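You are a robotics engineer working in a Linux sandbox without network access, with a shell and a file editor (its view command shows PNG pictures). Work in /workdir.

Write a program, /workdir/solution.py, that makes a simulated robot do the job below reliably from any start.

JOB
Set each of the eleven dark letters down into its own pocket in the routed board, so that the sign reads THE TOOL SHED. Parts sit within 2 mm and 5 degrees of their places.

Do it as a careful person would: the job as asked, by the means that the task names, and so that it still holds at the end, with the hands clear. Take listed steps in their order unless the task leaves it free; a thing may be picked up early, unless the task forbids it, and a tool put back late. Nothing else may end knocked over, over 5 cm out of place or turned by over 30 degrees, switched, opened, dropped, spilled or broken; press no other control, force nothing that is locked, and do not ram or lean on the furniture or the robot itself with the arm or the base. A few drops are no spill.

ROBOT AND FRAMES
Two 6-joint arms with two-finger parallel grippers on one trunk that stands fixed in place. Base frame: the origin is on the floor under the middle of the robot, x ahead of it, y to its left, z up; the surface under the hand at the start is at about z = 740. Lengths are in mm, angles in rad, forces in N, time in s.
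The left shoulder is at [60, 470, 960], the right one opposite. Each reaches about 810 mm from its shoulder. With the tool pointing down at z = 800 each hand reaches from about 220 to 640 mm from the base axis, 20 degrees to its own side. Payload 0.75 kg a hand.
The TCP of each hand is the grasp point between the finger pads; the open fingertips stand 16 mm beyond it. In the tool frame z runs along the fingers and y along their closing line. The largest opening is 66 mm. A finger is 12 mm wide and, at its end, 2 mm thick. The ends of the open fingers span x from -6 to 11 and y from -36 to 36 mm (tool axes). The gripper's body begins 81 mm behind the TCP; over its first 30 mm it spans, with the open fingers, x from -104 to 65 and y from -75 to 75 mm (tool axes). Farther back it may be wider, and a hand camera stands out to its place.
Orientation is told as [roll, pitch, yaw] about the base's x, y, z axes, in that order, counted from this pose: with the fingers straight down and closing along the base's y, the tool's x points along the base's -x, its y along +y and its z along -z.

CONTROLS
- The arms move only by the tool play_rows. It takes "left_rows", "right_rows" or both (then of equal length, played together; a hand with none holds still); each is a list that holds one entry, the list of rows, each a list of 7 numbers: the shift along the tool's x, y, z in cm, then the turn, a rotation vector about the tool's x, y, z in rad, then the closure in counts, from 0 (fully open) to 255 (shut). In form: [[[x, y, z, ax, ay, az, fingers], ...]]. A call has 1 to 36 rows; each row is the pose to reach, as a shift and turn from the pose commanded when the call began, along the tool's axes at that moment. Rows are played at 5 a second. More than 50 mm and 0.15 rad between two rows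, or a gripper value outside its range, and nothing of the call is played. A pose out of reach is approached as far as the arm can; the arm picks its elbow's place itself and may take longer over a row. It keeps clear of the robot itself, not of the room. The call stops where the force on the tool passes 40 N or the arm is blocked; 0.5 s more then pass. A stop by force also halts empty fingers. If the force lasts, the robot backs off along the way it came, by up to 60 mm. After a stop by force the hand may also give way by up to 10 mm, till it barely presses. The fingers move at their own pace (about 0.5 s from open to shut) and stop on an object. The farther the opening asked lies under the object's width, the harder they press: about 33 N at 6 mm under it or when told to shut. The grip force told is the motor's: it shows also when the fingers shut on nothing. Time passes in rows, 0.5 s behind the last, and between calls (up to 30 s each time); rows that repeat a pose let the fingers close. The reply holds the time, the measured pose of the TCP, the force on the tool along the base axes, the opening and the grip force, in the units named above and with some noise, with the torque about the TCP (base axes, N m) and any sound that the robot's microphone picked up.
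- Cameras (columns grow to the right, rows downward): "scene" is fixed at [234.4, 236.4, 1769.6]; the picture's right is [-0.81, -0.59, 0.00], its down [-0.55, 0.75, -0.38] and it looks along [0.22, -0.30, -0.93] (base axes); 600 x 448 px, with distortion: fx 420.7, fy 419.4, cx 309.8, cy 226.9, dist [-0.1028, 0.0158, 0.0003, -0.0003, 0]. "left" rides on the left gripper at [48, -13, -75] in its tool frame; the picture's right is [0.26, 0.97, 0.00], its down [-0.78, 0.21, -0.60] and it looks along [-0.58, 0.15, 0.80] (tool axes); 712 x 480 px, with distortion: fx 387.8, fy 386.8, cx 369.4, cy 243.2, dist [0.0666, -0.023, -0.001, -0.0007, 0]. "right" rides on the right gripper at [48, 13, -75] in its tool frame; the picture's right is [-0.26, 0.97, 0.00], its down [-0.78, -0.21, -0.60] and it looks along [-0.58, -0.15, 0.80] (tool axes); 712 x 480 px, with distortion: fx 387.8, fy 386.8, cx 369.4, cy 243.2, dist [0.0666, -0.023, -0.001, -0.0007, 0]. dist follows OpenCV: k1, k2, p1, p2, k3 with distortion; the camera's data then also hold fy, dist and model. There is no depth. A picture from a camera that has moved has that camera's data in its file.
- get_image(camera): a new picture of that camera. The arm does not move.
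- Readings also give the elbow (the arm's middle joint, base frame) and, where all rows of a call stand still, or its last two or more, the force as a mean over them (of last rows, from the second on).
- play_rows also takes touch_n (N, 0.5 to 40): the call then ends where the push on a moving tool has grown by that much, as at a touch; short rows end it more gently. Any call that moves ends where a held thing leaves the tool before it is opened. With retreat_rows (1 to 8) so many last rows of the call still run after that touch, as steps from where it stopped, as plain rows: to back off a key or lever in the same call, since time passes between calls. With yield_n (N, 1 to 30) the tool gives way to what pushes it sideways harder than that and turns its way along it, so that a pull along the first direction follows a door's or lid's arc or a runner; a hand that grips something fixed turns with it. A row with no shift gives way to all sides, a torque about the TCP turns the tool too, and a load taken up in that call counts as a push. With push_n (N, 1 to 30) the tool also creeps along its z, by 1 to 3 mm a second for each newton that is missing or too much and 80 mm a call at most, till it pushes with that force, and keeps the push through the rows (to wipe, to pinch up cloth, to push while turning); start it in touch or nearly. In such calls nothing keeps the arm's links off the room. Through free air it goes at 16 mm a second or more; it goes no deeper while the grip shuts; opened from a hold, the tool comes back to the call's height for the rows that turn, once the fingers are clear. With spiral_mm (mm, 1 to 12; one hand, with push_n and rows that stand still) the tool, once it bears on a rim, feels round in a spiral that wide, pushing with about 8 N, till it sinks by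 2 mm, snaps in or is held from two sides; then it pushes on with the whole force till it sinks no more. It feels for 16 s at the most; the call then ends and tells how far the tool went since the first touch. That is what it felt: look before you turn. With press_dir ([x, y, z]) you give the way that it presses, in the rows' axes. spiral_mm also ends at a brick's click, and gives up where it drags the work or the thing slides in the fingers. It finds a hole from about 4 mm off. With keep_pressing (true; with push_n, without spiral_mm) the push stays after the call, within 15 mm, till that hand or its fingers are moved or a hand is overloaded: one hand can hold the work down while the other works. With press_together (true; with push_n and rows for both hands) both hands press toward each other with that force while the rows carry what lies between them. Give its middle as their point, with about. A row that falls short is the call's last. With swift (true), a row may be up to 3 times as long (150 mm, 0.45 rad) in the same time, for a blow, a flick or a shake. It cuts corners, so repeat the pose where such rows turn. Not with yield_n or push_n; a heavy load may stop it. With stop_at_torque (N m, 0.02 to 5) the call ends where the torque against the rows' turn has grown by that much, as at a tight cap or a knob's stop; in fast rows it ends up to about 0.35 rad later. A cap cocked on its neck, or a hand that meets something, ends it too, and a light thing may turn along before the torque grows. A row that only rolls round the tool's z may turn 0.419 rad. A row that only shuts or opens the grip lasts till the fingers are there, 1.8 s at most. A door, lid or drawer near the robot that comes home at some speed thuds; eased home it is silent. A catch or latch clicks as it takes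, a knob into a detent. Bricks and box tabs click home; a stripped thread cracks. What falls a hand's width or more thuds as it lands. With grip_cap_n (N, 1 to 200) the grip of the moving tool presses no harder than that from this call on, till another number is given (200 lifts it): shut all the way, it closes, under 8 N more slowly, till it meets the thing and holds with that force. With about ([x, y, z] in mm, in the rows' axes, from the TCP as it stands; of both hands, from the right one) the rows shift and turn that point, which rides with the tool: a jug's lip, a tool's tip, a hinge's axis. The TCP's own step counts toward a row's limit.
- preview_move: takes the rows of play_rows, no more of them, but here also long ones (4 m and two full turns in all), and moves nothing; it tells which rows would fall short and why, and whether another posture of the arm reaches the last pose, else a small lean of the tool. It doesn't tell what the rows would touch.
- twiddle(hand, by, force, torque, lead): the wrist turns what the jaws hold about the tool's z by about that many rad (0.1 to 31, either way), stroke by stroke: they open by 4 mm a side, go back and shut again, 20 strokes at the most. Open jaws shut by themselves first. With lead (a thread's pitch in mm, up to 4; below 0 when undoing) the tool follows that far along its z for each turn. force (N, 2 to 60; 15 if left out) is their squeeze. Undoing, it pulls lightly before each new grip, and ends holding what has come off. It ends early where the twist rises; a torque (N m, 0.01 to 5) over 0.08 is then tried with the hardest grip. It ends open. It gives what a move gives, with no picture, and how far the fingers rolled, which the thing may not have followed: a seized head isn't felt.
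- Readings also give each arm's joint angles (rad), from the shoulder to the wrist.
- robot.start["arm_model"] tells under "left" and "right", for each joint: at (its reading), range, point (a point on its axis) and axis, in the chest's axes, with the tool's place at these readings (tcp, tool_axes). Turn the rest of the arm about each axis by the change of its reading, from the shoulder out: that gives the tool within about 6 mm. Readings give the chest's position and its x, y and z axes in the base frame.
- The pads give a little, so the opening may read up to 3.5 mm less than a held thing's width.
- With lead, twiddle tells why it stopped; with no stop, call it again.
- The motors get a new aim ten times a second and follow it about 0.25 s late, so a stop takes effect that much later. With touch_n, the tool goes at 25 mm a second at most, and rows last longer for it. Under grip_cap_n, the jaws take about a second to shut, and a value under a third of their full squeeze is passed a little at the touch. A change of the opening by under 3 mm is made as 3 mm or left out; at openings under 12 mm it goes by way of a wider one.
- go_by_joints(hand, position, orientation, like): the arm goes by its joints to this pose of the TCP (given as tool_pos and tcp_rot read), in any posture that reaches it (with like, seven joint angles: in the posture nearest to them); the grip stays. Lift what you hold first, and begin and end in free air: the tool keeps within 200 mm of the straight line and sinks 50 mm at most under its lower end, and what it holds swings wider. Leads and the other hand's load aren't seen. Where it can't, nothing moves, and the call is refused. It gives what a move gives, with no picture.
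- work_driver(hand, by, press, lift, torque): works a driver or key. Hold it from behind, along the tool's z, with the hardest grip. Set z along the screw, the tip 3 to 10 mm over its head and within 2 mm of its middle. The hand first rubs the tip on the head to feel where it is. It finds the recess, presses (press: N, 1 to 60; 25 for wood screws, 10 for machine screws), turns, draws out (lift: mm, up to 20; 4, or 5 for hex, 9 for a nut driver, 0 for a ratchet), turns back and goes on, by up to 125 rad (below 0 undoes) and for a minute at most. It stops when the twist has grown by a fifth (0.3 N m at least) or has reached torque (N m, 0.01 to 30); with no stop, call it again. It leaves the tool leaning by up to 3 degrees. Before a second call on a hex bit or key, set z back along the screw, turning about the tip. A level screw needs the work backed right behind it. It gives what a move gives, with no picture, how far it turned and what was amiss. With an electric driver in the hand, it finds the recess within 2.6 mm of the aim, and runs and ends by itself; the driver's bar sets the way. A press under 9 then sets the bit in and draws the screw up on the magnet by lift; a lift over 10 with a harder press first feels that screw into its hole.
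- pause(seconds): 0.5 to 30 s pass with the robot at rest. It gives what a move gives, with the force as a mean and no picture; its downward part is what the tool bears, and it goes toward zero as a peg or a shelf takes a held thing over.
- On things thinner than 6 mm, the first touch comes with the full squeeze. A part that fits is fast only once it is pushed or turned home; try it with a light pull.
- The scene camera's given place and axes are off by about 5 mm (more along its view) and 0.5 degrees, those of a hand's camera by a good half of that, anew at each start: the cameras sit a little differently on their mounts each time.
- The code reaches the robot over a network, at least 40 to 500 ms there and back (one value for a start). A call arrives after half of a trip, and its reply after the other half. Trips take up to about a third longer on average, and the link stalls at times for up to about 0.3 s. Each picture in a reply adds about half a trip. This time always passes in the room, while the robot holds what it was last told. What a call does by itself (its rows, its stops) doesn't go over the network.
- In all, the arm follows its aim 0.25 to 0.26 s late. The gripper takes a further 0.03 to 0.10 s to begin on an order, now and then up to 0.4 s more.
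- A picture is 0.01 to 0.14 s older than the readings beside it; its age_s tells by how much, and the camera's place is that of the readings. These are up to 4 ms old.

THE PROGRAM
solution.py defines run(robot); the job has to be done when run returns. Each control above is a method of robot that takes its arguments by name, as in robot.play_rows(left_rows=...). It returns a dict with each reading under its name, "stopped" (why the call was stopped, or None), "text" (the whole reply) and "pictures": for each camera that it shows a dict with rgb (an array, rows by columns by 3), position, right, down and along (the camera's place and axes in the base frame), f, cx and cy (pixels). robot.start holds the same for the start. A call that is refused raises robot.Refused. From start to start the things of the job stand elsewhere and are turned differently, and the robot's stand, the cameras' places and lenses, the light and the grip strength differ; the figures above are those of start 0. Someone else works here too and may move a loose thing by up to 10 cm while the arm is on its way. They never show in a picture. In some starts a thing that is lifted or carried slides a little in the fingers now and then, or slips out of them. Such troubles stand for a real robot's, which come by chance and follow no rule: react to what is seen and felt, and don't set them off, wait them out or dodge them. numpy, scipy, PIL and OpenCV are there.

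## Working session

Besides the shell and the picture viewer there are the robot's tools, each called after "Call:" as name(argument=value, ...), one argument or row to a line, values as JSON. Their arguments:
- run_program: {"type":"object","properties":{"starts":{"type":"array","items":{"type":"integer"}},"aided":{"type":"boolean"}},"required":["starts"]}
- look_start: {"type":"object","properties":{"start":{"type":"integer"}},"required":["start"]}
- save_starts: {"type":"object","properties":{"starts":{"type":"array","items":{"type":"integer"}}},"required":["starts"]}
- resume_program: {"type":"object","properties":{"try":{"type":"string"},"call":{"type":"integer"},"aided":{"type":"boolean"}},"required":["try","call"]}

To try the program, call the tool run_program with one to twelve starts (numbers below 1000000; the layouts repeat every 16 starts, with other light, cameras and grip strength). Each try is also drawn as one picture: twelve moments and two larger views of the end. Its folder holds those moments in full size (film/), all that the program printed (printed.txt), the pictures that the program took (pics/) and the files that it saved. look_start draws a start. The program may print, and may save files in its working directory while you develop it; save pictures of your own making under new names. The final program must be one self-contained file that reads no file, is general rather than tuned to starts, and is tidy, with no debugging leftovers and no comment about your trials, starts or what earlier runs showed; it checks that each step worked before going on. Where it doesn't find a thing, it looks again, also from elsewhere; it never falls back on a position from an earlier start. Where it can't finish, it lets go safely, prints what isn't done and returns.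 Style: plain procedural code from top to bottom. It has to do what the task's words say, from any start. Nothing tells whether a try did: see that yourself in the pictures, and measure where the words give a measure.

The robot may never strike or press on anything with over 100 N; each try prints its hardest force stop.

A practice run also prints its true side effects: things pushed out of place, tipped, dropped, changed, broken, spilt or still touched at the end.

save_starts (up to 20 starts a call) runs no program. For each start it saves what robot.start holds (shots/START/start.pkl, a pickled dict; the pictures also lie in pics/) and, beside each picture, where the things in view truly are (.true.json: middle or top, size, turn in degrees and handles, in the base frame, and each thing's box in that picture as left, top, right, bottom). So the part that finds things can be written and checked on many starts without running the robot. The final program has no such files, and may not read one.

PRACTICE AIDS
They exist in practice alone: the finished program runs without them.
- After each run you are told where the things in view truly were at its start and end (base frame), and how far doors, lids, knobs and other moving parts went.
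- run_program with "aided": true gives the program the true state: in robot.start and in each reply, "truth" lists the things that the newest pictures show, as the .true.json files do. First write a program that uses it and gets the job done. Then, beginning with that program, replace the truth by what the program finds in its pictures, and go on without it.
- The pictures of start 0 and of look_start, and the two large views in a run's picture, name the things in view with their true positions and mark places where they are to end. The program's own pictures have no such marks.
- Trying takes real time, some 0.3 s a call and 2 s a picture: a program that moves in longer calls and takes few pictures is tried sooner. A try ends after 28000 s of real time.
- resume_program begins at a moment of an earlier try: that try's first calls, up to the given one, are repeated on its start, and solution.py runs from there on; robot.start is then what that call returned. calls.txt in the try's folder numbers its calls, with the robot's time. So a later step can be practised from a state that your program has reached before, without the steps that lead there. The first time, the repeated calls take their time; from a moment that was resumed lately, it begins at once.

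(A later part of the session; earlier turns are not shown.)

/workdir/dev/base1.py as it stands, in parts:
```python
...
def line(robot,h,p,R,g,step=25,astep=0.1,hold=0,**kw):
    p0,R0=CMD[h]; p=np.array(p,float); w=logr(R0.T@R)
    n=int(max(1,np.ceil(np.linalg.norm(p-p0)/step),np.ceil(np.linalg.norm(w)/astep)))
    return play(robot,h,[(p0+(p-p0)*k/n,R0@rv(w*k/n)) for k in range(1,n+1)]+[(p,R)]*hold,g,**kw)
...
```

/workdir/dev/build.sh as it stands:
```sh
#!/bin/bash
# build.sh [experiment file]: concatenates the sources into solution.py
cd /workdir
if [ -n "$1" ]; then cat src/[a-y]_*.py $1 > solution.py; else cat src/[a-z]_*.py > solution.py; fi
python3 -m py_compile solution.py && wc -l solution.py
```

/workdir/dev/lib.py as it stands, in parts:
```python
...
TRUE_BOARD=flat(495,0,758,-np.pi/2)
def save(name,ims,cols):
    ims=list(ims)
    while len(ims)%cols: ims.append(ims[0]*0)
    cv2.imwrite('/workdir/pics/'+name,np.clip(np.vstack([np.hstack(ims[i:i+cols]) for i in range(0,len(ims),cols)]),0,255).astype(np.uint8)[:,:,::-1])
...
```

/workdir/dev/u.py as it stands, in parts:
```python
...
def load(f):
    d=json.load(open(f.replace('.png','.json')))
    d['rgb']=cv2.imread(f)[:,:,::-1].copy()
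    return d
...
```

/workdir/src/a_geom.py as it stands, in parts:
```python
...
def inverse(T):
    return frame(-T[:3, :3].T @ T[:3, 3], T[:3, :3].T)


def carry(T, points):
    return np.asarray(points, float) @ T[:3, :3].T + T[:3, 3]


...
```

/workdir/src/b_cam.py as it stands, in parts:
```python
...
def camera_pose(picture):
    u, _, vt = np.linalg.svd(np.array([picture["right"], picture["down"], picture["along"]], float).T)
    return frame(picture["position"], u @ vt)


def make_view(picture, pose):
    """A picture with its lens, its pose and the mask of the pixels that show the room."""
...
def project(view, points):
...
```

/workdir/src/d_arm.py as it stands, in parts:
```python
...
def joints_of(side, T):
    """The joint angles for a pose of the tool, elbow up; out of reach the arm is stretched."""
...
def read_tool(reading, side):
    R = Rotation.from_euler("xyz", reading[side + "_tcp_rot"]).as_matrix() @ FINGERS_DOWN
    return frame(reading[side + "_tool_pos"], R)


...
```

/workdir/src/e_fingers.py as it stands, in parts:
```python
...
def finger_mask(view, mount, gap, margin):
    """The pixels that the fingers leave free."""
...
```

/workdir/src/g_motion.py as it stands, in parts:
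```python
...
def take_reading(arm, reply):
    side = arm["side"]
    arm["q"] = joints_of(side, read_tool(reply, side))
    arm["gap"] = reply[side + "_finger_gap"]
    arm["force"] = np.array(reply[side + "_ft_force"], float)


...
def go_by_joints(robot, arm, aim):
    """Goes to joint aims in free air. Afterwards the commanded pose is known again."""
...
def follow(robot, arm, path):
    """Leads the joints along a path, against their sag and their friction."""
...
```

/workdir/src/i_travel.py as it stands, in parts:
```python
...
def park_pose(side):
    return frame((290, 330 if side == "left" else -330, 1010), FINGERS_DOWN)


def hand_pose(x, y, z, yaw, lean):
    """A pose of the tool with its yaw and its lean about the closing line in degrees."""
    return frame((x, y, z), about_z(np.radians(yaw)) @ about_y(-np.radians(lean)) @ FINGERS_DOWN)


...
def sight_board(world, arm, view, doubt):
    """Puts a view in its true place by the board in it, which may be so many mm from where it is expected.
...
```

```bash
cd /workdir; cat dev/x2.py dev/harness.py dev/lib.py
```

```text
def new_arm(robot, side):
    told = inverse(read_tool(robot.start, side)) @ camera_pose(robot.start["pictures"][side])
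    arm = {"side": side, "errors": np.zeros(18), "sightings": [], "told_mount": told, "mount": told,
           "bias": np.zeros(6), "closure": 0, "held": None}
    take_reading(arm, robot.start)
    return arm
def show(tag,a,b):
    d=step_between(b,a); print('   ',tag,d[:3],np.degrees(d[3:]))
def truth_near(robot,pose):
    T=[t for t in robot.truth if 'letter' in t['name']]
    return min(T,key=lambda t:np.linalg.norm(np.array(t['centre'])-pose[:3,3])) if T else None
def pinched(tool,pose,grip):
    hold=inverse(tool)@pose; ideal=inverse(grip['tool'])
    middle=carry(hold@grip['tool'],TIP); axis=(hold@grip['tool'])[:3,1]
    R=turn(np.cross(axis,(0,1,0)))
    return frame(middle*(1,0,1),R)@frame(-middle)@hold
def pick(robot,world,arm,letter,grip):
    arm['closure']=int(255*(1-opening_for(grip['width'])/66))
    tool=letter['pose']@grip['tool']
    travel(robot,world,arm,raised(tool,28)); show('above',tool_now(arm),raised(tool,28))
    view=look(robot,arm)
    pose,share,n=fit_letter(view,letter['kind'],letter['pose'],(9,7,5,3,2,2),springs((5,5,1.5),(0.5,0.5,5)))
    show('seen %.2f %d'%(share,n),pose,letter['pose'])
    if share<0.3: return False
    letter['pose']=pose; tool=flat(*pose[:3,3],yaw_of(pose))@grip['tool']
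    go_straight(robot,arm,tool,8); show('down',tool_now(arm),tool)
    ok=settle(robot,arm,tool,np.array([1.5,1.5,1.2,.03,.03,.03]),5); show('settled %s'%ok,tool_now(arm),tool)
    set_gap(robot,arm,0); print('    gap',arm['gap'],'of',grip['width'],robot.last[arm['side']+'_grasp_force']); show('closed',tool_now(arm),tool)
    letter['hold']=pinched(tool_now(arm),pose,grip); arm['held']=letter
    travel(robot,world,arm,aloft(tool)); relook(robot,world,arm,letter,False,False); return True
def clutter(world,view,arm):
    """pixels whose background is not plain"""
    m=np.zeros_like(view['free'])
    for k,x,y in POCKETS:
        P=project(view,carry(world['board'],at_height(np.array(OUTLINES[k][0])+(x,y),0)))
        if P.min()>-5000:
            loops=[np.rint(project(view,carry(world['board'],at_height(np.array(l)+(x,y),0)))).astype(np.int32) for l in OUTLINES[k]]
            cv2.fillPoly(m,loops,1)
    for l in world['letters']:
        if l is not arm['held']: m|=silhouette(view,l['kind'],l['pose'])
    return grown(m,4)
def relook(robot,world,arm,letter,learn,board=True):
    view=look(robot,arm); tool=tool_now(arm); free=view['free']; drift=np.eye(4)
    if board:
        view['free']=board_mask(world,view,arm); c=sight_board(world,arm,view,0)
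        seen=view['pose']@inverse(arm['mount']); show('board %d'%c,seen,tool)
        if c and learn: learn_from(arm,view,c)
        drift=seen@inverse(tool_now(arm))
    local=dict(view,pose=arm['mount'])
    inner=1-grown(1-silhouette(local,letter['kind'],letter['hold']),1)
    mask=free&(1-(clutter(world,view,arm)&(1-inner)))
    hold,share,n=fit_letter(local,letter['kind'],letter['hold'],(7,5,3,2,2) if not board else (4,3,2,2),springs(1.5,1) if not board else springs(0.3,0.3),mask)
    show('hold %.2f %d gap %.1f'%(share,n,arm['gap']),hold,letter['hold']); letter['hold']=hold
    return drift
@logged
def run(robot):
    arms={s:new_arm(robot,s) for s in ('left','right')}
    world=dict(board=flat(495,0,758,-np.pi/2),card=flat(645,0,740,-np.pi/2),letters=[dict(kind=t['name'][0].upper(),pose=flat(*t['centre'],np.radians(t['yaw']))) for t in robot.start['truth'] if 'letter' in t['name']])
    method=int(robot.start['left_tool_pos'][2]*10)%2 if METHOD is None else METHOD
    for s in ('right','left'): go_by_joints(robot,arms[s],joints_of(s,park_pose(s)))
    for side,pockets in (('left',(0,1,2)),('right',(3,4,7,8,9))):
        arm=arms[side]; print(side,'calibrated',calibrate(robot,world,arm),len(arm['sightings']),arm['errors'][:6],arm['errors'][6:9])
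        for p in pockets:
            opts=[(l,cheapest(world,l,l['pose'],seatings(world,arm,l,p))) for l in world['letters'] if l['kind']==POCKETS[p][0] and not l.get('done')]
            opts=[o for o in opts if o[1]]
            if not opts: continue
            letter,move=min(opts,key=lambda o:o[1]['cost']); grip=move['grip']; seat=move['goal']
            print('==',p,letter['kind'],side,grip['width'],round(np.degrees(grip['lean'])),'call',len(robot.log))
            if not pick(robot,world,arm,letter,grip): continue
            travel(robot,world,arm,raised(seat,POCKET_DEPTH+18)@inverse(letter['hold']))
            drift=relook(robot,world,arm,letter,True)
            insert(robot,world,arm,letter,seat,drift,grip,method)
            letter['done']=True; letter['pose']=seat; arm['held']=None
            set_gap(robot,arm,grip['width']+4)
            go_straight(robot,arm,raised(tool_now(arm),30),6)
            look(robot,arm); t=truth_near(robot,seat); print('    TRUTH',t['centre'],t['yaw'],t['tilt'],'IN' if t['centre'][2]<764 and t['tilt']<2 else 'OUT')
        travel(robot,world,arm,park_pose(side))
METHOD=None
def insert(robot,world,arm,letter,seat,drift,grip,method):
    where=lambda: drift@tool_now(arm)@letter['hold']
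    goal=lambda h: inverse(drift)@raised(seat,POCKET_DEPTH+h)@inverse(letter['hold'])
    show('hover',where(),seat)
    for i in range(5):
        go_straight(robot,arm,goal(2.5),4); show('near',where(),seat)
        d=step_between(where(),raised(seat,POCKET_DEPTH+2.5))
        if (abs(d[:2])<0.6).all() and abs(d[2])<1.5: break
    if method==0:
        side=arm['side']; down=tool_of(side,arm['q'])[:3,:3].T@(0,0,-1)
        r=robot.play_rows(**{side+'_rows':[[[0,0,0,0,0,0,255]]*10]},push_n=5,spiral_mm=3,press_dir=down.tolist())
        take_reading(arm,r); print('   ',r['t'],[l for l in r['text'].split('\n') if not l.startswith(('left_','right_','chest','t:','truth'))],arm['force']); show('spiral',where(),seat)
        drift=relook(robot,world,arm,letter,False); show('after seen',where(),seat)
        arm['aim']=arm['q']-sag(arm['q'])
        set_gap(robot,arm,grip['width']+4)
        go_straight(robot,arm,raised(tool_now(arm),30),6); go_by_joints(robot,arm,arm['aim'])
    else:
        bias=arm['bias'].copy(); shift=np.zeros(6); rng=np.random.default_rng(0)
        follow(robot,arm,straight_path(arm,tool_now(arm),goal(-3),2)); arm['bias']=bias.copy(); show('down F%s'%arm['force'],where(),seat)
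        base=arm['aim'].copy(); q0=joints_for(arm,goal(0))
        for k in range(25):
            d=step_between(where(),seat)
            if -d[2]<POCKET_DEPTH-2.5: break
            want=rng.normal(size=2)*0.04*k
            shift[:2]=np.clip(shift[:2]+0.8*(d[:2]+want),-6,6); shift[5]+=0.5*d[5]
            a=k*2.4; dith=np.array([np.cos(a),np.sin(a),0,0,0,0])*1.5
            dq=lambda s:joints_for(arm,moved(goal(0),s))-q0
            play(robot,arm,[base+dq(shift+dith),base+dq(shift-dith),base+dq(shift)]); show('seek %s F%s'%(shift[:2],arm['force']),where(),seat)
        print('    SEEKS',k)
        drift=relook(robot,world,arm,letter,False); show('after seen',where(),seat)
        play(robot,arm,[arm['aim']+(joints_for(arm,goal(-8))-q0)*f for f in (.33,.66,1)]); show('push F%s'%arm['force'],where(),seat)
import pickle, time, traceback
np.set_printoptions(precision=2,suppress=True,linewidth=200)
class Logged:
    def __init__(s,robot):
        s.r=robot; s.start=robot.start; s.Refused=robot.Refused; s.log=[('start',{},robot.start)]; s.truth={}; s.last=robot.start; s.see(robot.start)
    def see(s,r):
        if 'truth' in r: s.truth=r['truth']
    def __getattr__(s,name):
        def call(**kw):
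            try: r=getattr(s.r,name)(**kw)
            except s.Refused as e:
                s.log.append((name,kw,{'refused':str(e)})); print('REFUSED',name,e); raise
            s.log.append((name,kw,r)); s.see(r)
            if 't' in r: s.last=r
            if r.get('stopped'): print('STOPPED',len(s.log)-1,name,r['stopped'])
            return r
        return call
    def dump(s):
        pickle.dump(s.log,open('log.pkl','wb'))
def logged(fn):
    def run(robot):
        R=Logged(robot)
        try: fn(R)
        finally: R.dump()
    return run
def ori(yaw,lean): return about_z(np.radians(yaw))@about_y(-np.radians(lean))@FINGERS_DOWN
import glob,pickle,sys,time
for _f in sorted(glob.glob('/workdir/src/[a-y]_*.py')): exec(compile(open(_f).read(),_f,'exec'))
np.set_printoptions(precision=2,suppress=True,linewidth=220)
def shots(run):
    L=pickle.load(open(f'/workdir/runs/{run}/log.pkl','rb')); out=[]; st={}
    for t,r,kw in L:
        if t=='snap':
            out.append(dict(h=kw['h'],kind=kw.get('kind'),pic=r['pictures'][kw['h']],r=dict(st),truth=r.get('truth'),kw=kw))
        else: st.update({k:v for k,v in r.items() if k!='pictures'})
    return out,L[0][1]
RUNS=[f'005_start{i}' for i in (1,4,6,9,11,13)]
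TRUE_BOARD=flat(495,0,758,-np.pi/2)
def save(name,ims,cols):
    ims=list(ims)
    while len(ims)%cols: ims.append(ims[0]*0)
    cv2.imwrite('/workdir/pics/'+name,np.clip(np.vstack([np.hstack(ims[i:i+cols]) for i in range(0,len(ims),cols)]),0,255).astype(np.uint8)[:,:,::-1])
def plot(series,w=300,h=260,title=''):
    im=np.full((h,w,3),255,np.uint8); X=np.concatenate([np.asarray(s[0],float) for s in series]); Y=np.concatenate([np.asarray(s[1],float) for s in series])
    x0,x1,y0,y1=X.min(),X.max()+1e-9,Y.min(),Y.max()+1e-9
    for (x,y),c in zip(series,[(200,0,0),(0,0,200),(0,140,0),(150,100,0),(150,0,150),(0,140,140)]*9):
        P=np.column_stack([35+(np.asarray(x)-x0)/(x1-x0)*(w-45),h-20-(np.asarray(y)-y0)/(y1-y0)*(h-40)]).astype(np.int32)
        cv2.polylines(im,[P],False,c,1,cv2.LINE_AA)
        for p in P: cv2.circle(im,tuple(map(int,p)),1,c,-1)
    for t,p in (('%.1f'%y1,(0,22)),('%.1f'%y0,(0,h-20)),('%.1f'%x0,(30,h-4)),('%.1f'%x1,(w-45,h-4)),(title,(w//2-30,12))): cv2.putText(im,t,p,0,0.4,(0,0,0),1,cv2.LINE_AA)
    return im
```

```bash
cd /workdir; ls runs/012_start1 runs/012_start1/film | head -40; ls start0/pics; cat dev/p6.py dev/p7.py; python3 -c "
import json;print(json.dumps(json.load(open('shots/0/pics/000_scene.true.json')))[:2500])"
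```

```text
runs/012_start1:
calls.txt
film
film.png
log.pkl
pics
printed.txt
solution.py

runs/012_start1/film:
00_0s.png
01_22s.png
02_42s.png
03_59s.png
04_76s.png
05_94s.png
06_120s.png
07_143s.png
08_173s.png
09_203s.png
10_240s.png
11_278s.png
000_left.json
000_left.png
000_right.json
000_right.png
000_scene.json
000_scene.png
from lib import *
def pts(kind):
    if kind=='t':
        u,w=np.meshgrid(np.arange(290,630,8.),np.arange(-460,460,8.)); P=np.stack([u.ravel(),w.ravel(),np.full(u.size,740.)],1); b=carry(inverse(TRUE_BOARD),P)
        return P[((abs(b[:,0])>215)|(abs(b[:,1])>115))]
    u,w=np.meshgrid(np.arange(-170,171,5.),[-70,-65,-5,0,5,65,70]); return carry(TRUE_BOARD,at_height(np.c_[u.ravel(),w.ravel()],0))
for run in ('012_start1','012_start2'):
    L=pickle.load(open(f'/workdir/runs/{run}/log.pkl','rb')); last=L[0][2]
    for i,(n,kw,r) in enumerate(L):
        if n!='get_image': last=r; continue
        h=kw['camera']
        if h=='left': continue
        v=make_view(r['pictures'][h],camera_pose(r['pictures'][h])); v['free']=finger_mask(v,inverse(read_tool(last,h))@v['pose'],last[h+'_finger_gap'],25)
        H=hues(v); o=[]
        for k in 'tb':
            px=project(v,pts(k)); px=np.rint(px[within(v['free'],px)]).astype(int)
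            o.append(np.median(H[px[:,1],px[:,0]],0) if len(px)>20 else np.full(3,np.nan))
        if i<160: print(run,i,o[0],o[1],o[1]-o[0])
from lib import *
import itertools
L=pickle.load(open('/workdir/runs/012_start1/log.pkl','rb')); st=L[0][2]
h='right'; mount=inverse(read_tool(st,h))@camera_pose(st['pictures'][h]); v=make_view(st['pictures'][h],mount); free=finger_mask(v,mount,66,14)
arm=dict(side=h,errors=np.zeros(18),held=None); world=dict(board=TRUE_BOARD,card=flat(635,-90,740,-np.pi/2),letters=[])
G=np.array([(x,y,749) for x in range(290,811,20) for y in range(-480,21,20) if (y<-130 or x<400) and (x<660 or y<-150)],float)
ring=np.array([(22*np.cos(a),22*np.sin(a),z) for a in np.arange(8)*np.pi/4 for z in (-9,9)])
C=[]
for x,y,z,yaw,lean in itertools.product(range(300,661,60),range(-420,-50,60),(900,950),(0,40,80,-30),(-28,-15,0,12)):
    T=hand_pose(x,y,z,yaw,lean)
    if reach_margin(arm,T)<0.12 or room_for(world,arm,joints_for(arm,T))<40: continue
    v['pose']=T@mount; d=G-v['pose'][:3,3]
    ok=(within(free,project(v,G[:,None]+ring)).mean(1)>0.93)&(388/(d@v['pose'][:3,2])>1.15)&(-unit(d)[:,2]>np.cos(np.radians(52)))
    C.append(((x,y,z,yaw,lean),ok))
print(len(C),len(G))
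M=np.array([c[1] for c in C]); rng=np.random.default_rng(0)
for n in (4,5,6):
    best=(0,None)
    for rep in range(12):
        S=list(rng.integers(len(C),size=n))
        for it in range(4):
            for k in range(n):
                cov=M[[s for i,s in enumerate(S) if i!=k]].any(0); S[k]=((M|cov).sum(1)+0.02*M.sum(1)).argmax()
        sc=M[S].any(0).mean()
        if sc>best[0]: best=(sc,S)
    print(n,best[0],sorted(C[s][0] for s in best[1])); print('  miss',G[~M[best[1]].any(0)][:14,:2].astype(int).tolist())
{"time_s": 0.0, "things": [{"name": "t-shaped letter", "centre": [554.0, -267.0, 749.0], "size": [32.0, 46.0, 18.0], "yaw": -52.0, "tilt": 0, "foot_top_z": [740.0, 758.0], "box": [317, 157, 334, 171]}, {"name": "h-shaped letter", "centre": [360.0, 254.0, 749.0], "size": [32.0, 46.0, 18.0], "yaw": -86.0, "tilt": 0, "foot_top_z": [740.0, 758.0], "box": [251, 352, 276, 375]}, {"name": "e-shaped letter", "centre": [484.0, -362.0, 749.0], "size": [32.0, 46.0, 18.0], "yaw": 14.0, "tilt": 0, "foot_top_z": [740.0, 758.0], "box": [357, 144, 373, 163]}, {"name": "t-shaped letter", "centre": [429.0, 285.0, 749.0], "size": [32.0, 46.0, 18.0], "yaw": -158.0, "tilt": 0, "foot_top_z": [740.0, 758.0], "box": [227, 345, 243, 367]}, {"name": "o-shaped letter", "centre": [619.0, 289.0, 749.0], "size": [32.0, 46.0, 18.0], "yaw": -77.0, "tilt": 0, "foot_top_z": [740.0, 758.0], "box": [161, 301, 182, 319]}, {"name": "o-shaped letter", "centre": [715.0, -327.0, 749.0], "size": [32.0, 46.0, 18.0], "yaw": -73.0, "tilt": 0, "foot_top_z": [740.0, 758.0], "box": [284, 114, 301, 129]}, {"name": "l-shaped letter", "centre": [453.0, 352.0, 749.0], "size": [32.0, 46.0, 18.0], "yaw": 67.0, "tilt": 0, "foot_top_z": [740.0, 758.0], "box": [195, 361, 217, 381]}, {"name": "s-shaped letter", "centre":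 [329.0, -170.0, 749.0], "size": [32.0, 46.0, 18.0], "yaw": -34.0, "tilt": 0, "foot_top_z": [740.0, 758.0], "box": [363, 226, 385, 243]}, {"name": "h-shaped letter", "centre": [580.0, -363.0, 749.0], "size": [32.0, 46.0, 18.0], "yaw": -2.0, "tilt": 0, "foot_top_z": [740.0, 758.0], "box": [328, 127, 347, 146]}, {"name": "e-shaped letter", "centre": [542.0, 246.0, 749.0], "size": [32.0, 46.0, 18.0], "yaw": -109.0, "tilt": 0, "foot_top_z": [740.0, 758.0], "box": [196, 303, 218, 327]}, {"name": "d-shaped letter", "centre": [699.0, -192.0, 749.0], "size": [32.0, 46.0, 18.0], "yaw": -140.0, "tilt": 0, "foot_top_z": [740.0, 758.0], "box": [262, 147, 274, 165]}, {"name": "routed sign board", "centre": [495.0, 0.0, 749.0], "size": [380.0, 180.0, 18.0], "yaw": -90.0, "tilt": 0, "foot_top_z": [740.0, 758.0], "box": [211, 179, 352, 328]}]}
```

View /workdir/start0/pics/000_scene.png

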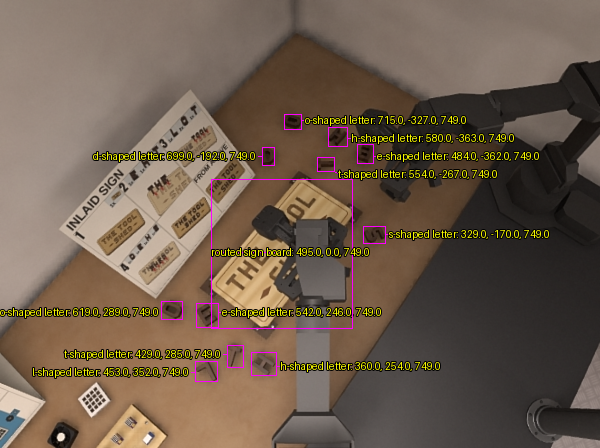

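```bash
cd /workdir/dev; cat > q1.py <<'E'
from lib import *
L=pickle.load(open('/workdir/runs/012_start1/log.pkl','rb')); st=L[0][2]
# plan mosaic of the calibration views on the table plane
ims=[]; last=st; k=0
for i,(n,kw,r) in enumerate(L):
    if n!='get_image': last=r; continue
    h=kw['camera']; k+=1
    if k not in (5,6): continue
    v=make_view(r['pictures'][h],camera_pose(r['pictures'][h])); v['free']=finger_mask(v,inverse(read_tool(last,h))@v['pose'],last[h+'_finger_gap'],12)
    print(sight_board(dict(board=TRUE_BOARD),None,v,44))
    ims.append(v['rgb'])
    u,w=np.meshgrid(np.arange(-260,96,.5),np.arange(120,-120,-.5))
    px=project(v,carry(TRUE_BOARD,np.stack([u,w,0*u-8],-1)))
    p=cv2.remap(v['rgb'],px.astype(np.float32),None,cv2.INTER_LINEAR)
    for x in (-200,-220): cv2.line(p,(int((x+260)*2),0),(int((x+260)*2),480),(0,255,0),1)
    for y in (100,-100): cv2.line(p,(0,int((120-y)*2)),(712,int((120-y)*2)),(0,255,0),1)
    ims.append(p)
save('q1.png',ims,2)
E
python3 q1.py
```

```text
521
960
```

View /workdir/pics/q1.png

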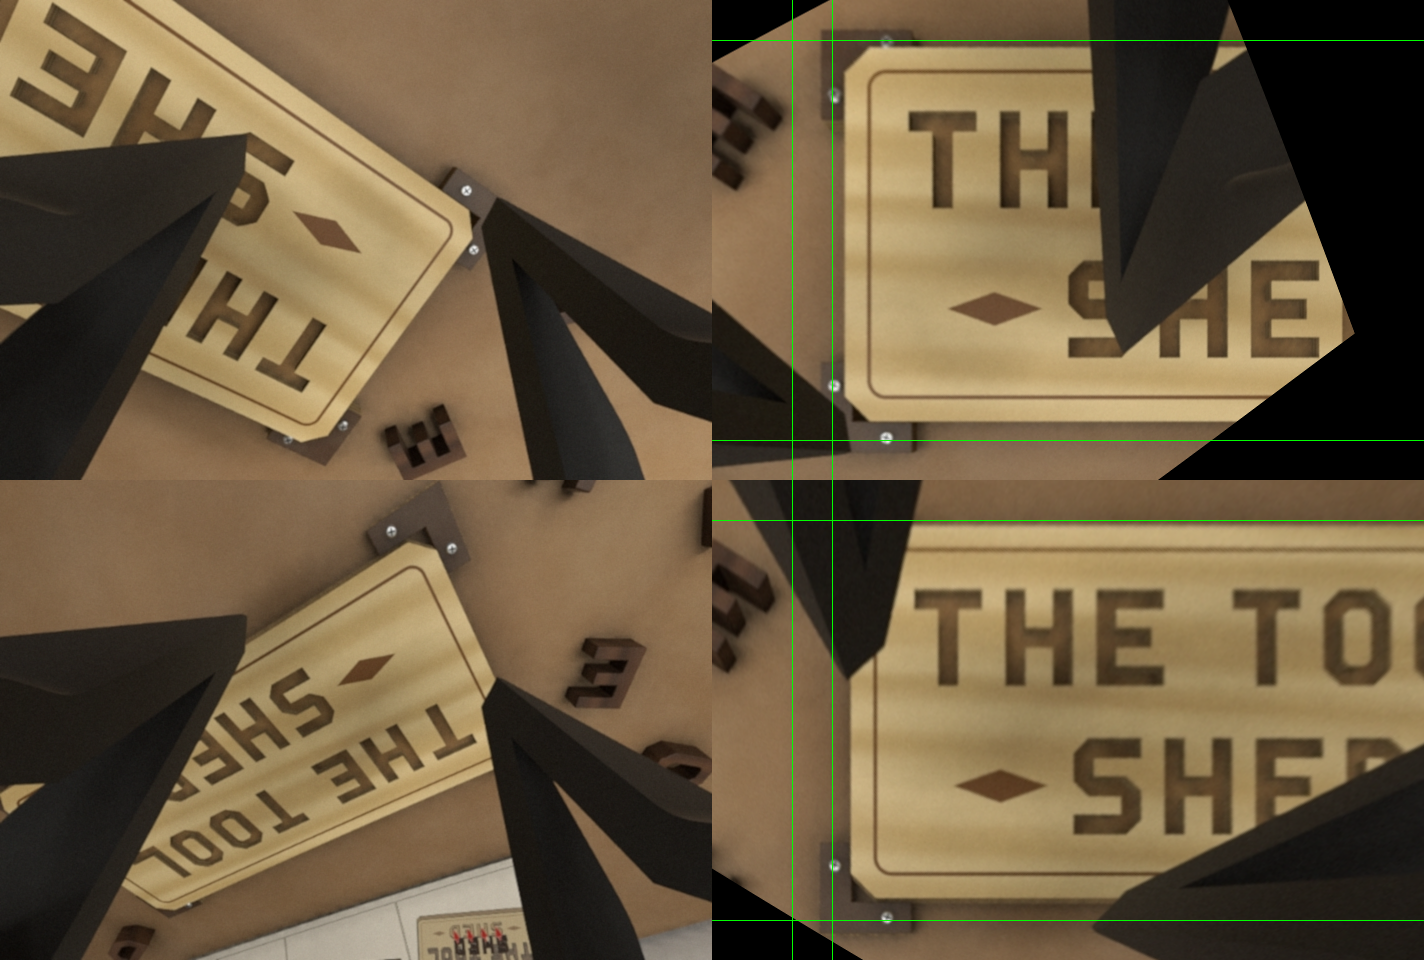

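```bash
cd /workdir; cat > dev/x3.py <<'E'
def new_arm(robot, side):
    told = inverse(read_tool(robot.start, side)) @ camera_pose(robot.start["pictures"][side])
    arm = {"side": side, "errors": np.zeros(18), "sightings": [], "told_mount": told, "mount": told,
           "bias": np.zeros(6), "closure": 0, "held": None}
    take_reading(arm, robot.start)
    return arm
@logged
def run(robot):
    arms={s:new_arm(robot,s) for s in ('left','right')}
    for s in ('right','left'): go_by_joints(robot,arms[s],joints_of(s,park_pose(s)))
    robot.get_image(camera='scene')
    for s in ('right','left'):
        o=1 if s=='left' else -1
        follow(robot,arms[s],[joints_of(s,hand_pose(420,o*200,1000,o*-40,20))]*2)
        robot.get_image(camera=s)
E
cat dev/harness.py dev/x3.py > /tmp/x.py; dev/build.sh /tmp/x.py
```

```text
1015 solution.py
```

Call:
run_program(
  starts=[0,3,4,5,7,8,10,12,14,15],
  aided=true,
)

```text
start 0: the program ran to its end; ended at 8 s after 7 calls; force stops 0; side effects: none; picture: runs/013_start0/film.png
truly, at the start (base frame, mm): t-shaped letter middle [554.0, -267.0, 749.0], turned -52.0 degrees; h-shaped letter middle [360.0, 254.0, 749.0], turned -86.0 degrees; e-shaped letter middle [484.0, -362.0, 749.0], turned 14.0 degrees; t-shaped letter middle [429.0, 285.0, 749.0], turned -158.0 degrees; o-shaped letter middle [619.0, 289.0, 749.0], turned -77.0 degrees; o-shaped letter middle [715.0, -327.0, 749.0], turned -73.0 degrees; l-shaped letter middle [453.0, 352.0, 749.0], turned 67.0 degrees; s-shaped letter middle [329.0, -170.0, 749.0], turned -34.0 degrees; h-shaped letter middle [580.0, -363.0, 749.0], turned -2.0 degrees; e-shaped letter middle [542.0, 246.0, 749.0], turned -109.0 degrees; d-shaped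 letter middle [699.0, -192.0, 749.0], turned -140.0 degrees; routed sign board middle [495.0, 0.0, 749.0], turned -90.0 degrees
truly, at the end (base frame, mm): t-shaped letter middle [554.0, -267.0, 749.0], turned -52.0 degrees; h-shaped letter middle [360.0, 254.0, 749.0], turned -86.0 degrees; e-shaped letter middle [484.0, -362.0, 749.0], turned 14.0 degrees; t-shaped letter middle [429.0, 285.0, 749.0], turned -158.0 degrees; o-shaped letter middle [619.0, 289.0, 749.0], turned -77.0 degrees; o-shaped letter middle [715.0, -327.0, 749.0], turned -73.0 degrees; l-shaped letter middle [453.0, 352.0, 749.0], turned 67.0 degrees; s-shaped letter middle [329.0, -170.0, 749.0], turned -34.0 degrees; h-shaped letter middle [580.0, -363.0, 749.0], turned -2.0 degrees; e-shaped letter middle [542.0, 246.0, 749.0], turned -109.0 degrees; d-shaped letter middle [699.0, -192.0, 749.0], turned -140.0 degrees; routed sign board middle [495.0, 0.0, 749.0], turned -90.0 degrees; leaflet middle [779.0, 88.0, 873.0], turned -87.0 degrees; radio module middle [463.0, 537.0, 758.0], turned -90.0 degrees; motor driver middle [517.0, 537.0, 760.0], turned -90.0 degrees

start 3: the program ran to its end; ended at 7 s after 7 calls; force stops 0; side effects: none; picture: runs/013_start3/film.png
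truly, at the start (base frame, mm): t-shaped letter middle [530.0, -295.0, 749.0], turned -87.0 degrees; h-shaped letter middle [371.0, 287.0, 749.0], turned -110.0 degrees; e-shaped letter middle [374.0, -278.0, 749.0], turned -24.0 degrees; t-shaped letter middle [490.0, 376.0, 749.0], turned 147.0 degrees; o-shaped letter middle [625.0, 288.0, 749.0], turned -59.0 degrees; o-shaped letter middle [625.0, -261.0, 749.0], turned -99.0 degrees; l-shaped letter middle [452.0, 293.0, 749.0], turned 104.0 degrees; s-shaped letter middle [463.0, -264.0, 749.0], turned -81.0 degrees; h-shaped letter middle [655.0, -327.0, 749.0], turned -12.0 degrees; e-shaped letter middle [554.0, 269.0, 749.0], turned -106.0 degrees; d-shaped letter middle [696.0, -240.0, 749.0], turned -159.0 degrees; routed sign board middle [495.0, 0.0, 749.0], turned -90.0 degrees
truly, at the end (base frame, mm): t-shaped letter middle [530.0, -295.0, 749.0], turned -87.0 degrees; e-shaped letter middle [374.0, -278.0, 749.0], turned -24.0 degrees; t-shaped letter middle [490.0, 376.0, 749.0], turned 147.0 degrees; o-shaped letter middle [625.0, 288.0, 749.0], turned -59.0 degrees; o-shaped letter middle [625.0, -261.0, 749.0], turned -99.0 degrees; l-shaped letter middle [452.0, 293.0, 749.0], turned 104.0 degrees; s-shaped letter middle [463.0, -264.0, 749.0], turned -81.0 degrees; h-shaped letter middle [655.0, -327.0, 749.0], turned -12.0 degrees; e-shaped letter middle [554.0, 269.0, 749.0], turned -106.0 degrees; d-shaped letter middle [696.0, -240.0, 749.0], turned -159.0 degrees; routed sign board middle [495.0, 0.0, 749.0], turned -90.0 degrees; radio module middle [463.0, 537.0, 758.0], turned -90.0 degrees; motor driver middle [517.0, 537.0, 760.0], turned -90.0 degrees; leaflet middle [798.0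, 22.0, 873.0], turned -95.0 degrees

start 4: the program ran to its end; ended at 9 s after 7 calls; force stops 0; side effects: none; picture: runs/013_start4/film.png
truly, at the start (base frame, mm): t-shaped letter middle [497.0, -277.0, 749.0], turned -108.0 degrees; h-shaped letter middle [460.0, 261.0, 749.0], turned -137.0 degrees; e-shaped letter middle [478.0, -366.0, 749.0], turned -40.0 degrees; t-shaped letter middle [607.0, 374.0, 749.0], turned -174.0 degrees; o-shaped letter middle [628.0, 260.0, 749.0], turned -82.0 degrees; o-shaped letter middle [762.0, -288.0, 749.0], turned -86.0 degrees; l-shaped letter middle [445.0, 347.0, 749.0], turned 108.0 degrees; s-shaped letter middle [413.0, -257.0, 749.0], turned -52.0 degrees; h-shaped letter middle [584.0, -381.0, 749.0], turned 27.0 degrees; e-shaped letter middle [552.0, 257.0, 749.0], turned -101.0 degrees; d-shaped letter middle [674.0, -262.0, 749.0], turned -162.0 degrees; routed sign board middle [495.0, 0.0, 749.0], turned -90.0 degrees
truly, at the end (base frame, mm): t-shaped letter middle [497.0, -277.0, 749.0], turned -108.0 degrees; h-shaped letter middle [460.0, 261.0, 749.0], turned -137.0 degrees; e-shaped letter middle [478.0, -366.0, 749.0], turned -40.0 degrees; t-shaped letter middle [607.0, 374.0, 749.0], turned -174.0 degrees; o-shaped letter middle [628.0, 260.0, 749.0], turned -82.0 degrees; o-shaped letter middle [762.0, -288.0, 749.0], turned -86.0 degrees; l-shaped letter middle [445.0, 347.0, 749.0], turned 108.0 degrees; s-shaped letter middle [413.0, -257.0, 749.0], turned -52.0 degrees; h-shaped letter middle [584.0, -381.0, 749.0], turned 27.0 degrees; e-shaped letter middle [552.0, 257.0, 749.0], turned -101.0 degrees; d-shaped letter middle [674.0, -262.0, 749.0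], turned -162.0 degrees; routed sign board middle [495.0, 0.0, 749.0], turned -90.0 degrees; radio module middle [463.0, 537.0, 758.0], turned -90.0 degrees; motor driver middle [517.0, 537.0, 760.0], turned -90.0 degrees; leaflet middle [767.0, 3.0, 873.0], turned -91.0 degrees

start 5: the program ran to its end; ended at 8 s after 7 calls; force stops 0; side effects: none; picture: runs/013_start5/film.png
truly, at the start (base frame, mm): t-shaped letter middle [507.0, -319.0, 749.0], turned -70.0 degrees; h-shaped letter middle [444.0, 279.0, 749.0], turned -85.0 degrees; e-shaped letter middle [369.0, -334.0, 749.0], turned -10.0 degrees; t-shaped letter middle [614.0, 321.0, 749.0], turned 168.0 degrees; o-shaped letter middle [684.0, 280.0, 749.0], turned -40.0 degrees; o-shaped letter middle [760.0, -297.0, 749.0], turned -101.0 degrees; l-shaped letter middle [386.0, 337.0, 749.0], turned 99.0 degrees; s-shaped letter middle [330.0, -153.0, 749.0], turned -18.0 degrees; h-shaped letter middle [582.0, -365.0, 749.0], turned 38.0 degrees; e-shaped letter middle [540.0, 257.0, 749.0], turned -110.0 degrees; d-shaped letter middle [671.0, -285.0, 749.0], turned 176.0 degrees; routed sign board middle [495.0, 0.0, 749.0], turned -90.0 degrees
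truly, at the end (base frame, mm): t-shaped letter middle [507.0, -319.0, 749.0], turned -70.0 degrees; h-shaped letter middle [444.0, 279.0, 749.0], turned -85.0 degrees; e-shaped letter middle [369.0, -334.0, 749.0], turned -10.0 degrees; t-shaped letter middle [614.0, 321.0, 749.0], turned 168.0 degrees; o-shaped letter middle [684.0, 280.0, 749.0], turned -40.0 degrees; o-shaped letter middle [760.0, -297.0, 749.0], turned -101.0 degrees; l-shaped letter middle [386.0, 337.0, 749.0], turned 99.0 degrees; s-shaped letter middle [330.0, -153.0, 749.0], turned -18.0 degrees; h-shaped letter middle [582.0, -365.0, 749.0], turned 38.0 degrees; e-shaped letter middle [540.0, 257.0, 749.0], turned -110.0 degrees; d-shaped letter middle [671.0, -285.0, 749.0], turned 176.0 degrees; routed sign board middle [495.0, 0.0, 749.0], turned -90.0 degrees; radio module middle [463.0, 537.0, 758.0], turned -90.0 degrees; motor driver middle [517.0, 537.0, 760.0], turned -90.0 degrees; leaflet middle [794.0, -22.0, 873.0], turned -84.0 degrees

start 7: the program ran to its end; ended at 8 s after 7 calls; force stops 0; side effects: none; picture: runs/013_start7/film.png
truly, at the start (base frame, mm): t-shaped letter middle [576.0, -287.0, 749.0], turned -93.0 degrees; h-shaped letter middle [371.0, 253.0, 749.0], turned -74.0 degrees; e-shaped letter middle [439.0, -370.0, 749.0], turned -10.0 degrees; t-shaped letter middle [558.0, 360.0, 749.0], turned -171.0 degrees; o-shaped letter middle [640.0, 300.0, 749.0], turned -51.0 degrees; o-shaped letter middle [750.0, -306.0, 749.0], turned -92.0 degrees; l-shaped letter middle [453.0, 279.0, 749.0], turned 95.0 degrees; s-shaped letter middle [410.0, -285.0, 749.0], turned -56.0 degrees; h-shaped letter middle [596.0, -382.0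, 749.0], turned -2.0 degrees; e-shaped letter middle [564.0, 258.0, 749.0], turned -87.0 degrees; d-shaped letter middle [647.0, -283.0, 749.0], turned -164.0 degrees; routed sign board middle [495.0, 0.0, 749.0], turned -90.0 degrees; leaflet middle [768.0, 1.0, 873.0], turned -93.0 degrees
truly, at the end (base frame, mm): t-shaped letter middle [576.0, -287.0, 749.0], turned -93.0 degrees; h-shaped letter middle [371.0, 253.0, 749.0], turned -74.0 degrees; t-shaped letter middle [558.0, 360.0, 749.0], turned -171.0 degrees; o-shaped letter middle [640.0, 300.0, 749.0], turned -51.0 degrees; o-shaped letter middle [750.0, -306.0, 749.0], turned -92.0 degrees; s-shaped letter middle [410.0, -285.0, 749.0], turned -56.0 degrees; h-shaped letter middle [596.0, -382.0, 749.0], turned -2.0 degrees; e-shaped letter middle [564.0, 258.0, 749.0], turned -87.0 degrees; d-shaped letter middle [647.0, -283.0, 749.0], turned -164.0 degrees; routed sign board middle [495.0, 0.0, 749.0], turned -90.0 degrees; radio module middle [463.0, 538.0, 758.0], turned -90.0 degrees; motor driver middle [517.0, 538.0, 760.0], turned -90.0 degrees; leaflet middle [768.0, 1.0, 873.0], turned -93.0 degrees

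start 8: the program ran to its end; ended at 9 s after 7 calls; force stops 0; side effects: none; picture: runs/013_start8/film.png
truly, at the start (base frame, mm): t-shaped letter middle [556.0, -262.0, 749.0], turned -97.0 degrees; h-shaped letter middle [474.0, 275.0, 749.0], turned -68.0 degrees; e-shaped letter middle [335.0, -224.0, 749.0], turned -14.0 degrees; t-shaped letter middle [435.0, 375.0, 749.0], turned 169.0 degrees; o-shaped letter middle [625.0, 271.0, 749.0], turned -90.0 degrees; o-shaped letter middle [708.0, -347.0, 749.0], turned -58.0 degrees; l-shaped letter middle [342.0, 274.0, 749.0], turned 52.0 degrees; s-shaped letter middle [466.0, -278.0, 749.0], turned -63.0 degrees; h-shaped letter middle [631.0, -350.0, 749.0], turned 33.0 degrees; e-shaped letter middle [545.0, 257.0, 749.0], turned -116.0 degrees; d-shaped letter middle [637.0, -264.0, 749.0], turned -152.0 degrees; routed sign board middle [495.0, 0.0, 749.0], turned -90.0 degrees
truly, at the end (base frame, mm): t-shaped letter middle [556.0, -262.0, 749.0], turned -97.0 degrees; h-shaped letter middle [474.0, 275.0, 749.0], turned -68.0 degrees; e-shaped letter middle [335.0, -224.0, 749.0], turned -14.0 degrees; t-shaped letter middle [435.0, 375.0, 749.0], turned 169.0 degrees; o-shaped letter middle [625.0, 271.0, 749.0], turned -90.0 degrees; o-shaped letter middle [708.0, -347.0, 749.0], turned -58.0 degrees; l-shaped letter middle [342.0, 274.0, 749.0], turned 52.0 degrees; s-shaped letter middle [466.0, -278.0, 749.0], turned -63.0 degrees; h-shaped letter middle [631.0, -350.0, 749.0], turned 33.0 degrees; e-shaped letter middle [545.0, 257.0, 749.0], turned -116.0 degrees; d-shaped letter middle [637.0, -264.0, 749.0], turned -152.0 degrees; routed sign board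 middle [495.0, 0.0, 749.0], turned -90.0 degrees; radio module middle [463.0, 537.0, 758.0], turned -90.0 degrees; motor driver middle [517.0, 537.0, 760.0], turned -90.0 degrees; leaflet middle [797.0, -58.0, 873.0], turned -93.0 degrees

start 10: the program ran to its end; ended at 10 s after 7 calls; force stops 0; side effects: none; picture: runs/013_start10/film.png
truly, at the start (base frame, mm): t-shaped letter middle [478.0, -303.0, 749.0], turned -108.0 degrees; h-shaped letter middle [389.0, 274.0, 749.0], turned -78.0 degrees; e-shaped letter middle [450.0, -374.0, 749.0], turned 13.0 degrees; t-shaped letter middle [588.0, 386.0, 749.0], turned 178.0 degrees; o-shaped letter middle [641.0, 284.0, 749.0], turned -71.0 degrees; o-shaped letter middle [628.0, -366.0, 749.0], turned -78.0 degrees; l-shaped letter middle [465.0, 265.0, 749.0], turned 61.0 degrees; s-shaped letter middle [326.0, -236.0, 749.0], turned -17.0 degrees; h-shaped letter middle [508.0, -386.0, 749.0], turned 13.0 degrees; e-shaped letter middle [539.0, 263.0, 749.0], turned -112.0 degrees; d-shaped letter middle [637.0, -231.0, 749.0], turned -170.0 degrees; routed sign board middle [495.0, 0.0, 749.0], turned -90.0 degrees
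truly, at the end (base frame, mm): t-shaped letter middle [478.0, -303.0, 749.0], turned -108.0 degrees; h-shaped letter middle [389.0, 274.0, 749.0], turned -78.0 degrees; e-shaped letter middle [450.0, -374.0, 749.0], turned 13.0 degrees; t-shaped letter middle [588.0, 386.0, 749.0], turned 178.0 degrees; o-shaped letter middle [641.0, 284.0, 749.0], turned -71.0 degrees; o-shaped letter middle [628.0, -366.0, 749.0], turned -78.0 degrees; l-shaped letter middle [465.0, 265.0, 749.0], turned 61.0 degrees; s-shaped letter middle [326.0, -236.0, 749.0], turned -17.0 degrees; h-shaped letter middle [508.0, -386.0, 749.0], turned 13.0 degrees; e-shaped letter middle [539.0, 263.0, 749.0], turned -112.0 degrees; d-shaped letter middle [637.0, -231.0, 749.0], turned -170.0 degrees; routed sign board middle [495.0, 0.0, 749.0], turned -90.0 degrees; motor driver middle [517.0, 537.0, 760.0], turned -90.0 degrees; leaflet middle [786.0, -32.0, 873.0], turned -89.0 degrees

start 12: the program ran to its end; ended at 10 s after 7 calls; force stops 0; side effects: none; picture: runs/013_start12/film.png
truly, at the start (base frame, mm): t-shaped letter middle [555.0, -257.0, 749.0], turned -98.0 degrees; h-shaped letter middle [402.0, 269.0, 749.0], turned -102.0 degrees; e-shaped letter middle [327.0, -298.0, 749.0], turned -10.0 degrees; t-shaped letter middle [493.0, 368.0, 749.0], turned -154.0 degrees; o-shaped letter middle [627.0, 249.0, 749.0], turned -105.0 degrees; o-shaped letter middle [727.0, -333.0, 749.0], turned -104.0 degrees; l-shaped letter middle [410.0, 362.0, 749.0], turned 114.0 degrees; s-shaped letter middle [400.0, -295.0, 749.0], turned -77.0 degrees; h-shaped letter middle [481.0, -360.0, 749.0], turned 21.0 degrees; e-shaped letter middle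 [548.0, 277.0, 749.0], turned -109.0 degrees; d-shaped letter middle [625.0, -278.0, 749.0], turned -143.0 degrees; routed sign board middle [495.0, 0.0, 749.0], turned -90.0 degrees
truly, at the end (base frame, mm): t-shaped letter middle [555.0, -257.0, 749.0], turned -98.0 degrees; h-shaped letter middle [402.0, 269.0, 749.0], turned -102.0 degrees; e-shaped letter middle [327.0, -298.0, 749.0], turned -10.0 degrees; t-shaped letter middle [493.0, 368.0, 749.0], turned -154.0 degrees; o-shaped letter middle [627.0, 249.0, 749.0], turned -105.0 degrees; o-shaped letter middle [727.0, -333.0, 749.0], turned -104.0 degrees; l-shaped letter middle [410.0, 362.0, 749.0], turned 114.0 degrees; s-shaped letter middle [400.0, -295.0, 749.0], turned -77.0 degrees; h-shaped letter middle [481.0, -360.0, 749.0], turned 21.0 degrees; e-shaped letter middle [548.0, 277.0, 749.0], turned -109.0 degrees; d-shaped letter middle [625.0, -278.0, 749.0], turned -143.0 degrees; routed sign board middle [495.0, 0.0, 749.0], turned -90.0 degrees; radio module middle [463.0, 537.0, 758.0], turned -90.0 degrees; motor driver middle [517.0, 537.0, 760.0], turned -90.0 degrees; leaflet middle [791.0, 29.0, 873.0], turned -95.0 degrees

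start 14: the program ran to its end; ended at 10 s after 7 calls; force stops 0; side effects: none; picture: runs/013_start14/film.png
truly, at the start (base frame, mm): t-shaped letter middle [435.0, -287.0, 749.0], turned -58.0 degrees; h-shaped letter middle [393.0, 244.0, 749.0], turned -85.0 degrees; e-shaped letter middle [400.0, -376.0, 749.0], turned -3.0 degrees; t-shaped letter middle [569.0, 342.0, 749.0], turned 174.0 degrees; o-shaped letter middle [644.0, 312.0, 749.0], turned -58.0 degrees; o-shaped letter middle [686.0, -356.0, 749.0], turned -103.0 degrees; l-shaped letter middle [370.0, 334.0, 749.0], turned 44.0 degrees; s-shaped letter middle [343.0, -140.0, 749.0], turned -27.0 degrees; h-shaped letter middle [574.0, -383.0, 749.0], turned -15.0 degrees; e-shaped letter middle [550.0, 245.0, 749.0], turned -113.0 degrees; d-shaped letter middle [673.0, -274.0, 749.0], turned -166.0 degrees; routed sign board middle [495.0, 0.0, 749.0], turned -90.0 degrees; leaflet middle [735.0, 7.0, 873.0], turned -88.0 degrees
truly, at the end (base frame, mm): t-shaped letter middle [435.0, -287.0, 749.0], turned -58.0 degrees; h-shaped letter middle [393.0, 244.0, 749.0], turned -85.0 degrees; e-shaped letter middle [400.0, -376.0, 749.0], turned -3.0 degrees; t-shaped letter middle [569.0, 342.0, 749.0], turned 174.0 degrees; o-shaped letter middle [644.0, 312.0, 749.0], turned -58.0 degrees; o-shaped letter middle [686.0, -356.0, 749.0], turned -103.0 degrees; l-shaped letter middle [370.0, 334.0, 749.0], turned 44.0 degrees; s-shaped letter middle [343.0, -140.0, 749.0], turned -27.0 degrees; h-shaped letter middle [574.0, -383.0, 749.0], turned -15.0 degrees; e-shaped letter middle [550.0, 245.0, 749.0], turned -113.0 degrees; d-shaped letter middle [673.0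, -274.0, 749.0], turned -166.0 degrees; routed sign board middle [495.0, 0.0, 749.0], turned -90.0 degrees; leaflet middle [735.0, 7.0, 873.0], turned -88.0 degrees; radio module middle [463.0, 537.0, 758.0], turned -90.0 degrees; motor driver middle [517.0, 537.0, 760.0], turned -90.0 degrees

start 15: the program ran to its end; ended at 8 s after 7 calls; force stops 0; side effects: none; picture: runs/013_start15/film.png
truly, at the start (base frame, mm): t-shaped letter middle [486.0, -279.0, 749.0], turned -97.0 degrees; h-shaped letter middle [413.0, 269.0, 749.0], turned -104.0 degrees; e-shaped letter middle [418.0, -360.0, 749.0], turned -2.0 degrees; t-shaped letter middle [558.0, 334.0, 749.0], turned -161.0 degrees; o-shaped letter middle [647.0, 290.0, 749.0], turned -59.0 degrees; o-shaped letter middle [609.0, -357.0, 749.0], turned -107.0 degrees; l-shaped letter middle [480.0, 381.0, 749.0], turned 89.0 degrees; s-shaped letter middle [354.0, -251.0, 749.0], turned -71.0 degrees; h-shaped letter middle [498.0, -341.0, 749.0], turned -10.0 degrees; e-shaped letter middle [531.0, 263.0, 749.0], turned -107.0 degrees; d-shaped letter middle [651.0, -281.0, 749.0], turned -141.0 degrees; routed sign board middle [495.0, 0.0, 749.0], turned -90.0 degrees
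truly, at the end (base frame, mm): t-shaped letter middle [486.0, -279.0, 749.0], turned -97.0 degrees; h-shaped letter middle [413.0, 269.0, 749.0], turned -104.0 degrees; e-shaped letter middle [418.0, -360.0, 749.0], turned -2.0 degrees; t-shaped letter middle [558.0, 334.0, 749.0], turned -161.0 degrees; o-shaped letter middle [647.0, 290.0, 749.0], turned -59.0 degrees; o-shaped letter middle [609.0, -357.0, 749.0], turned -107.0 degrees; s-shaped letter middle [354.0, -251.0, 749.0], turned -71.0 degrees; e-shaped letter middle [531.0, 263.0, 749.0], turned -107.0 degrees; d-shaped letter middle [651.0, -281.0, 749.0], turned -141.0 degrees; routed sign board middle [495.0, 0.0, 749.0], turned -90.0 degrees; radio module middle [463.0, 537.0, 758.0], turned -90.0 degrees; leaflet middle [757.0, 5.0, 873.0], turned -83.0 degrees; motor driver middle [517.0, 537.0, 760.0], turned -90.0 degrees
```

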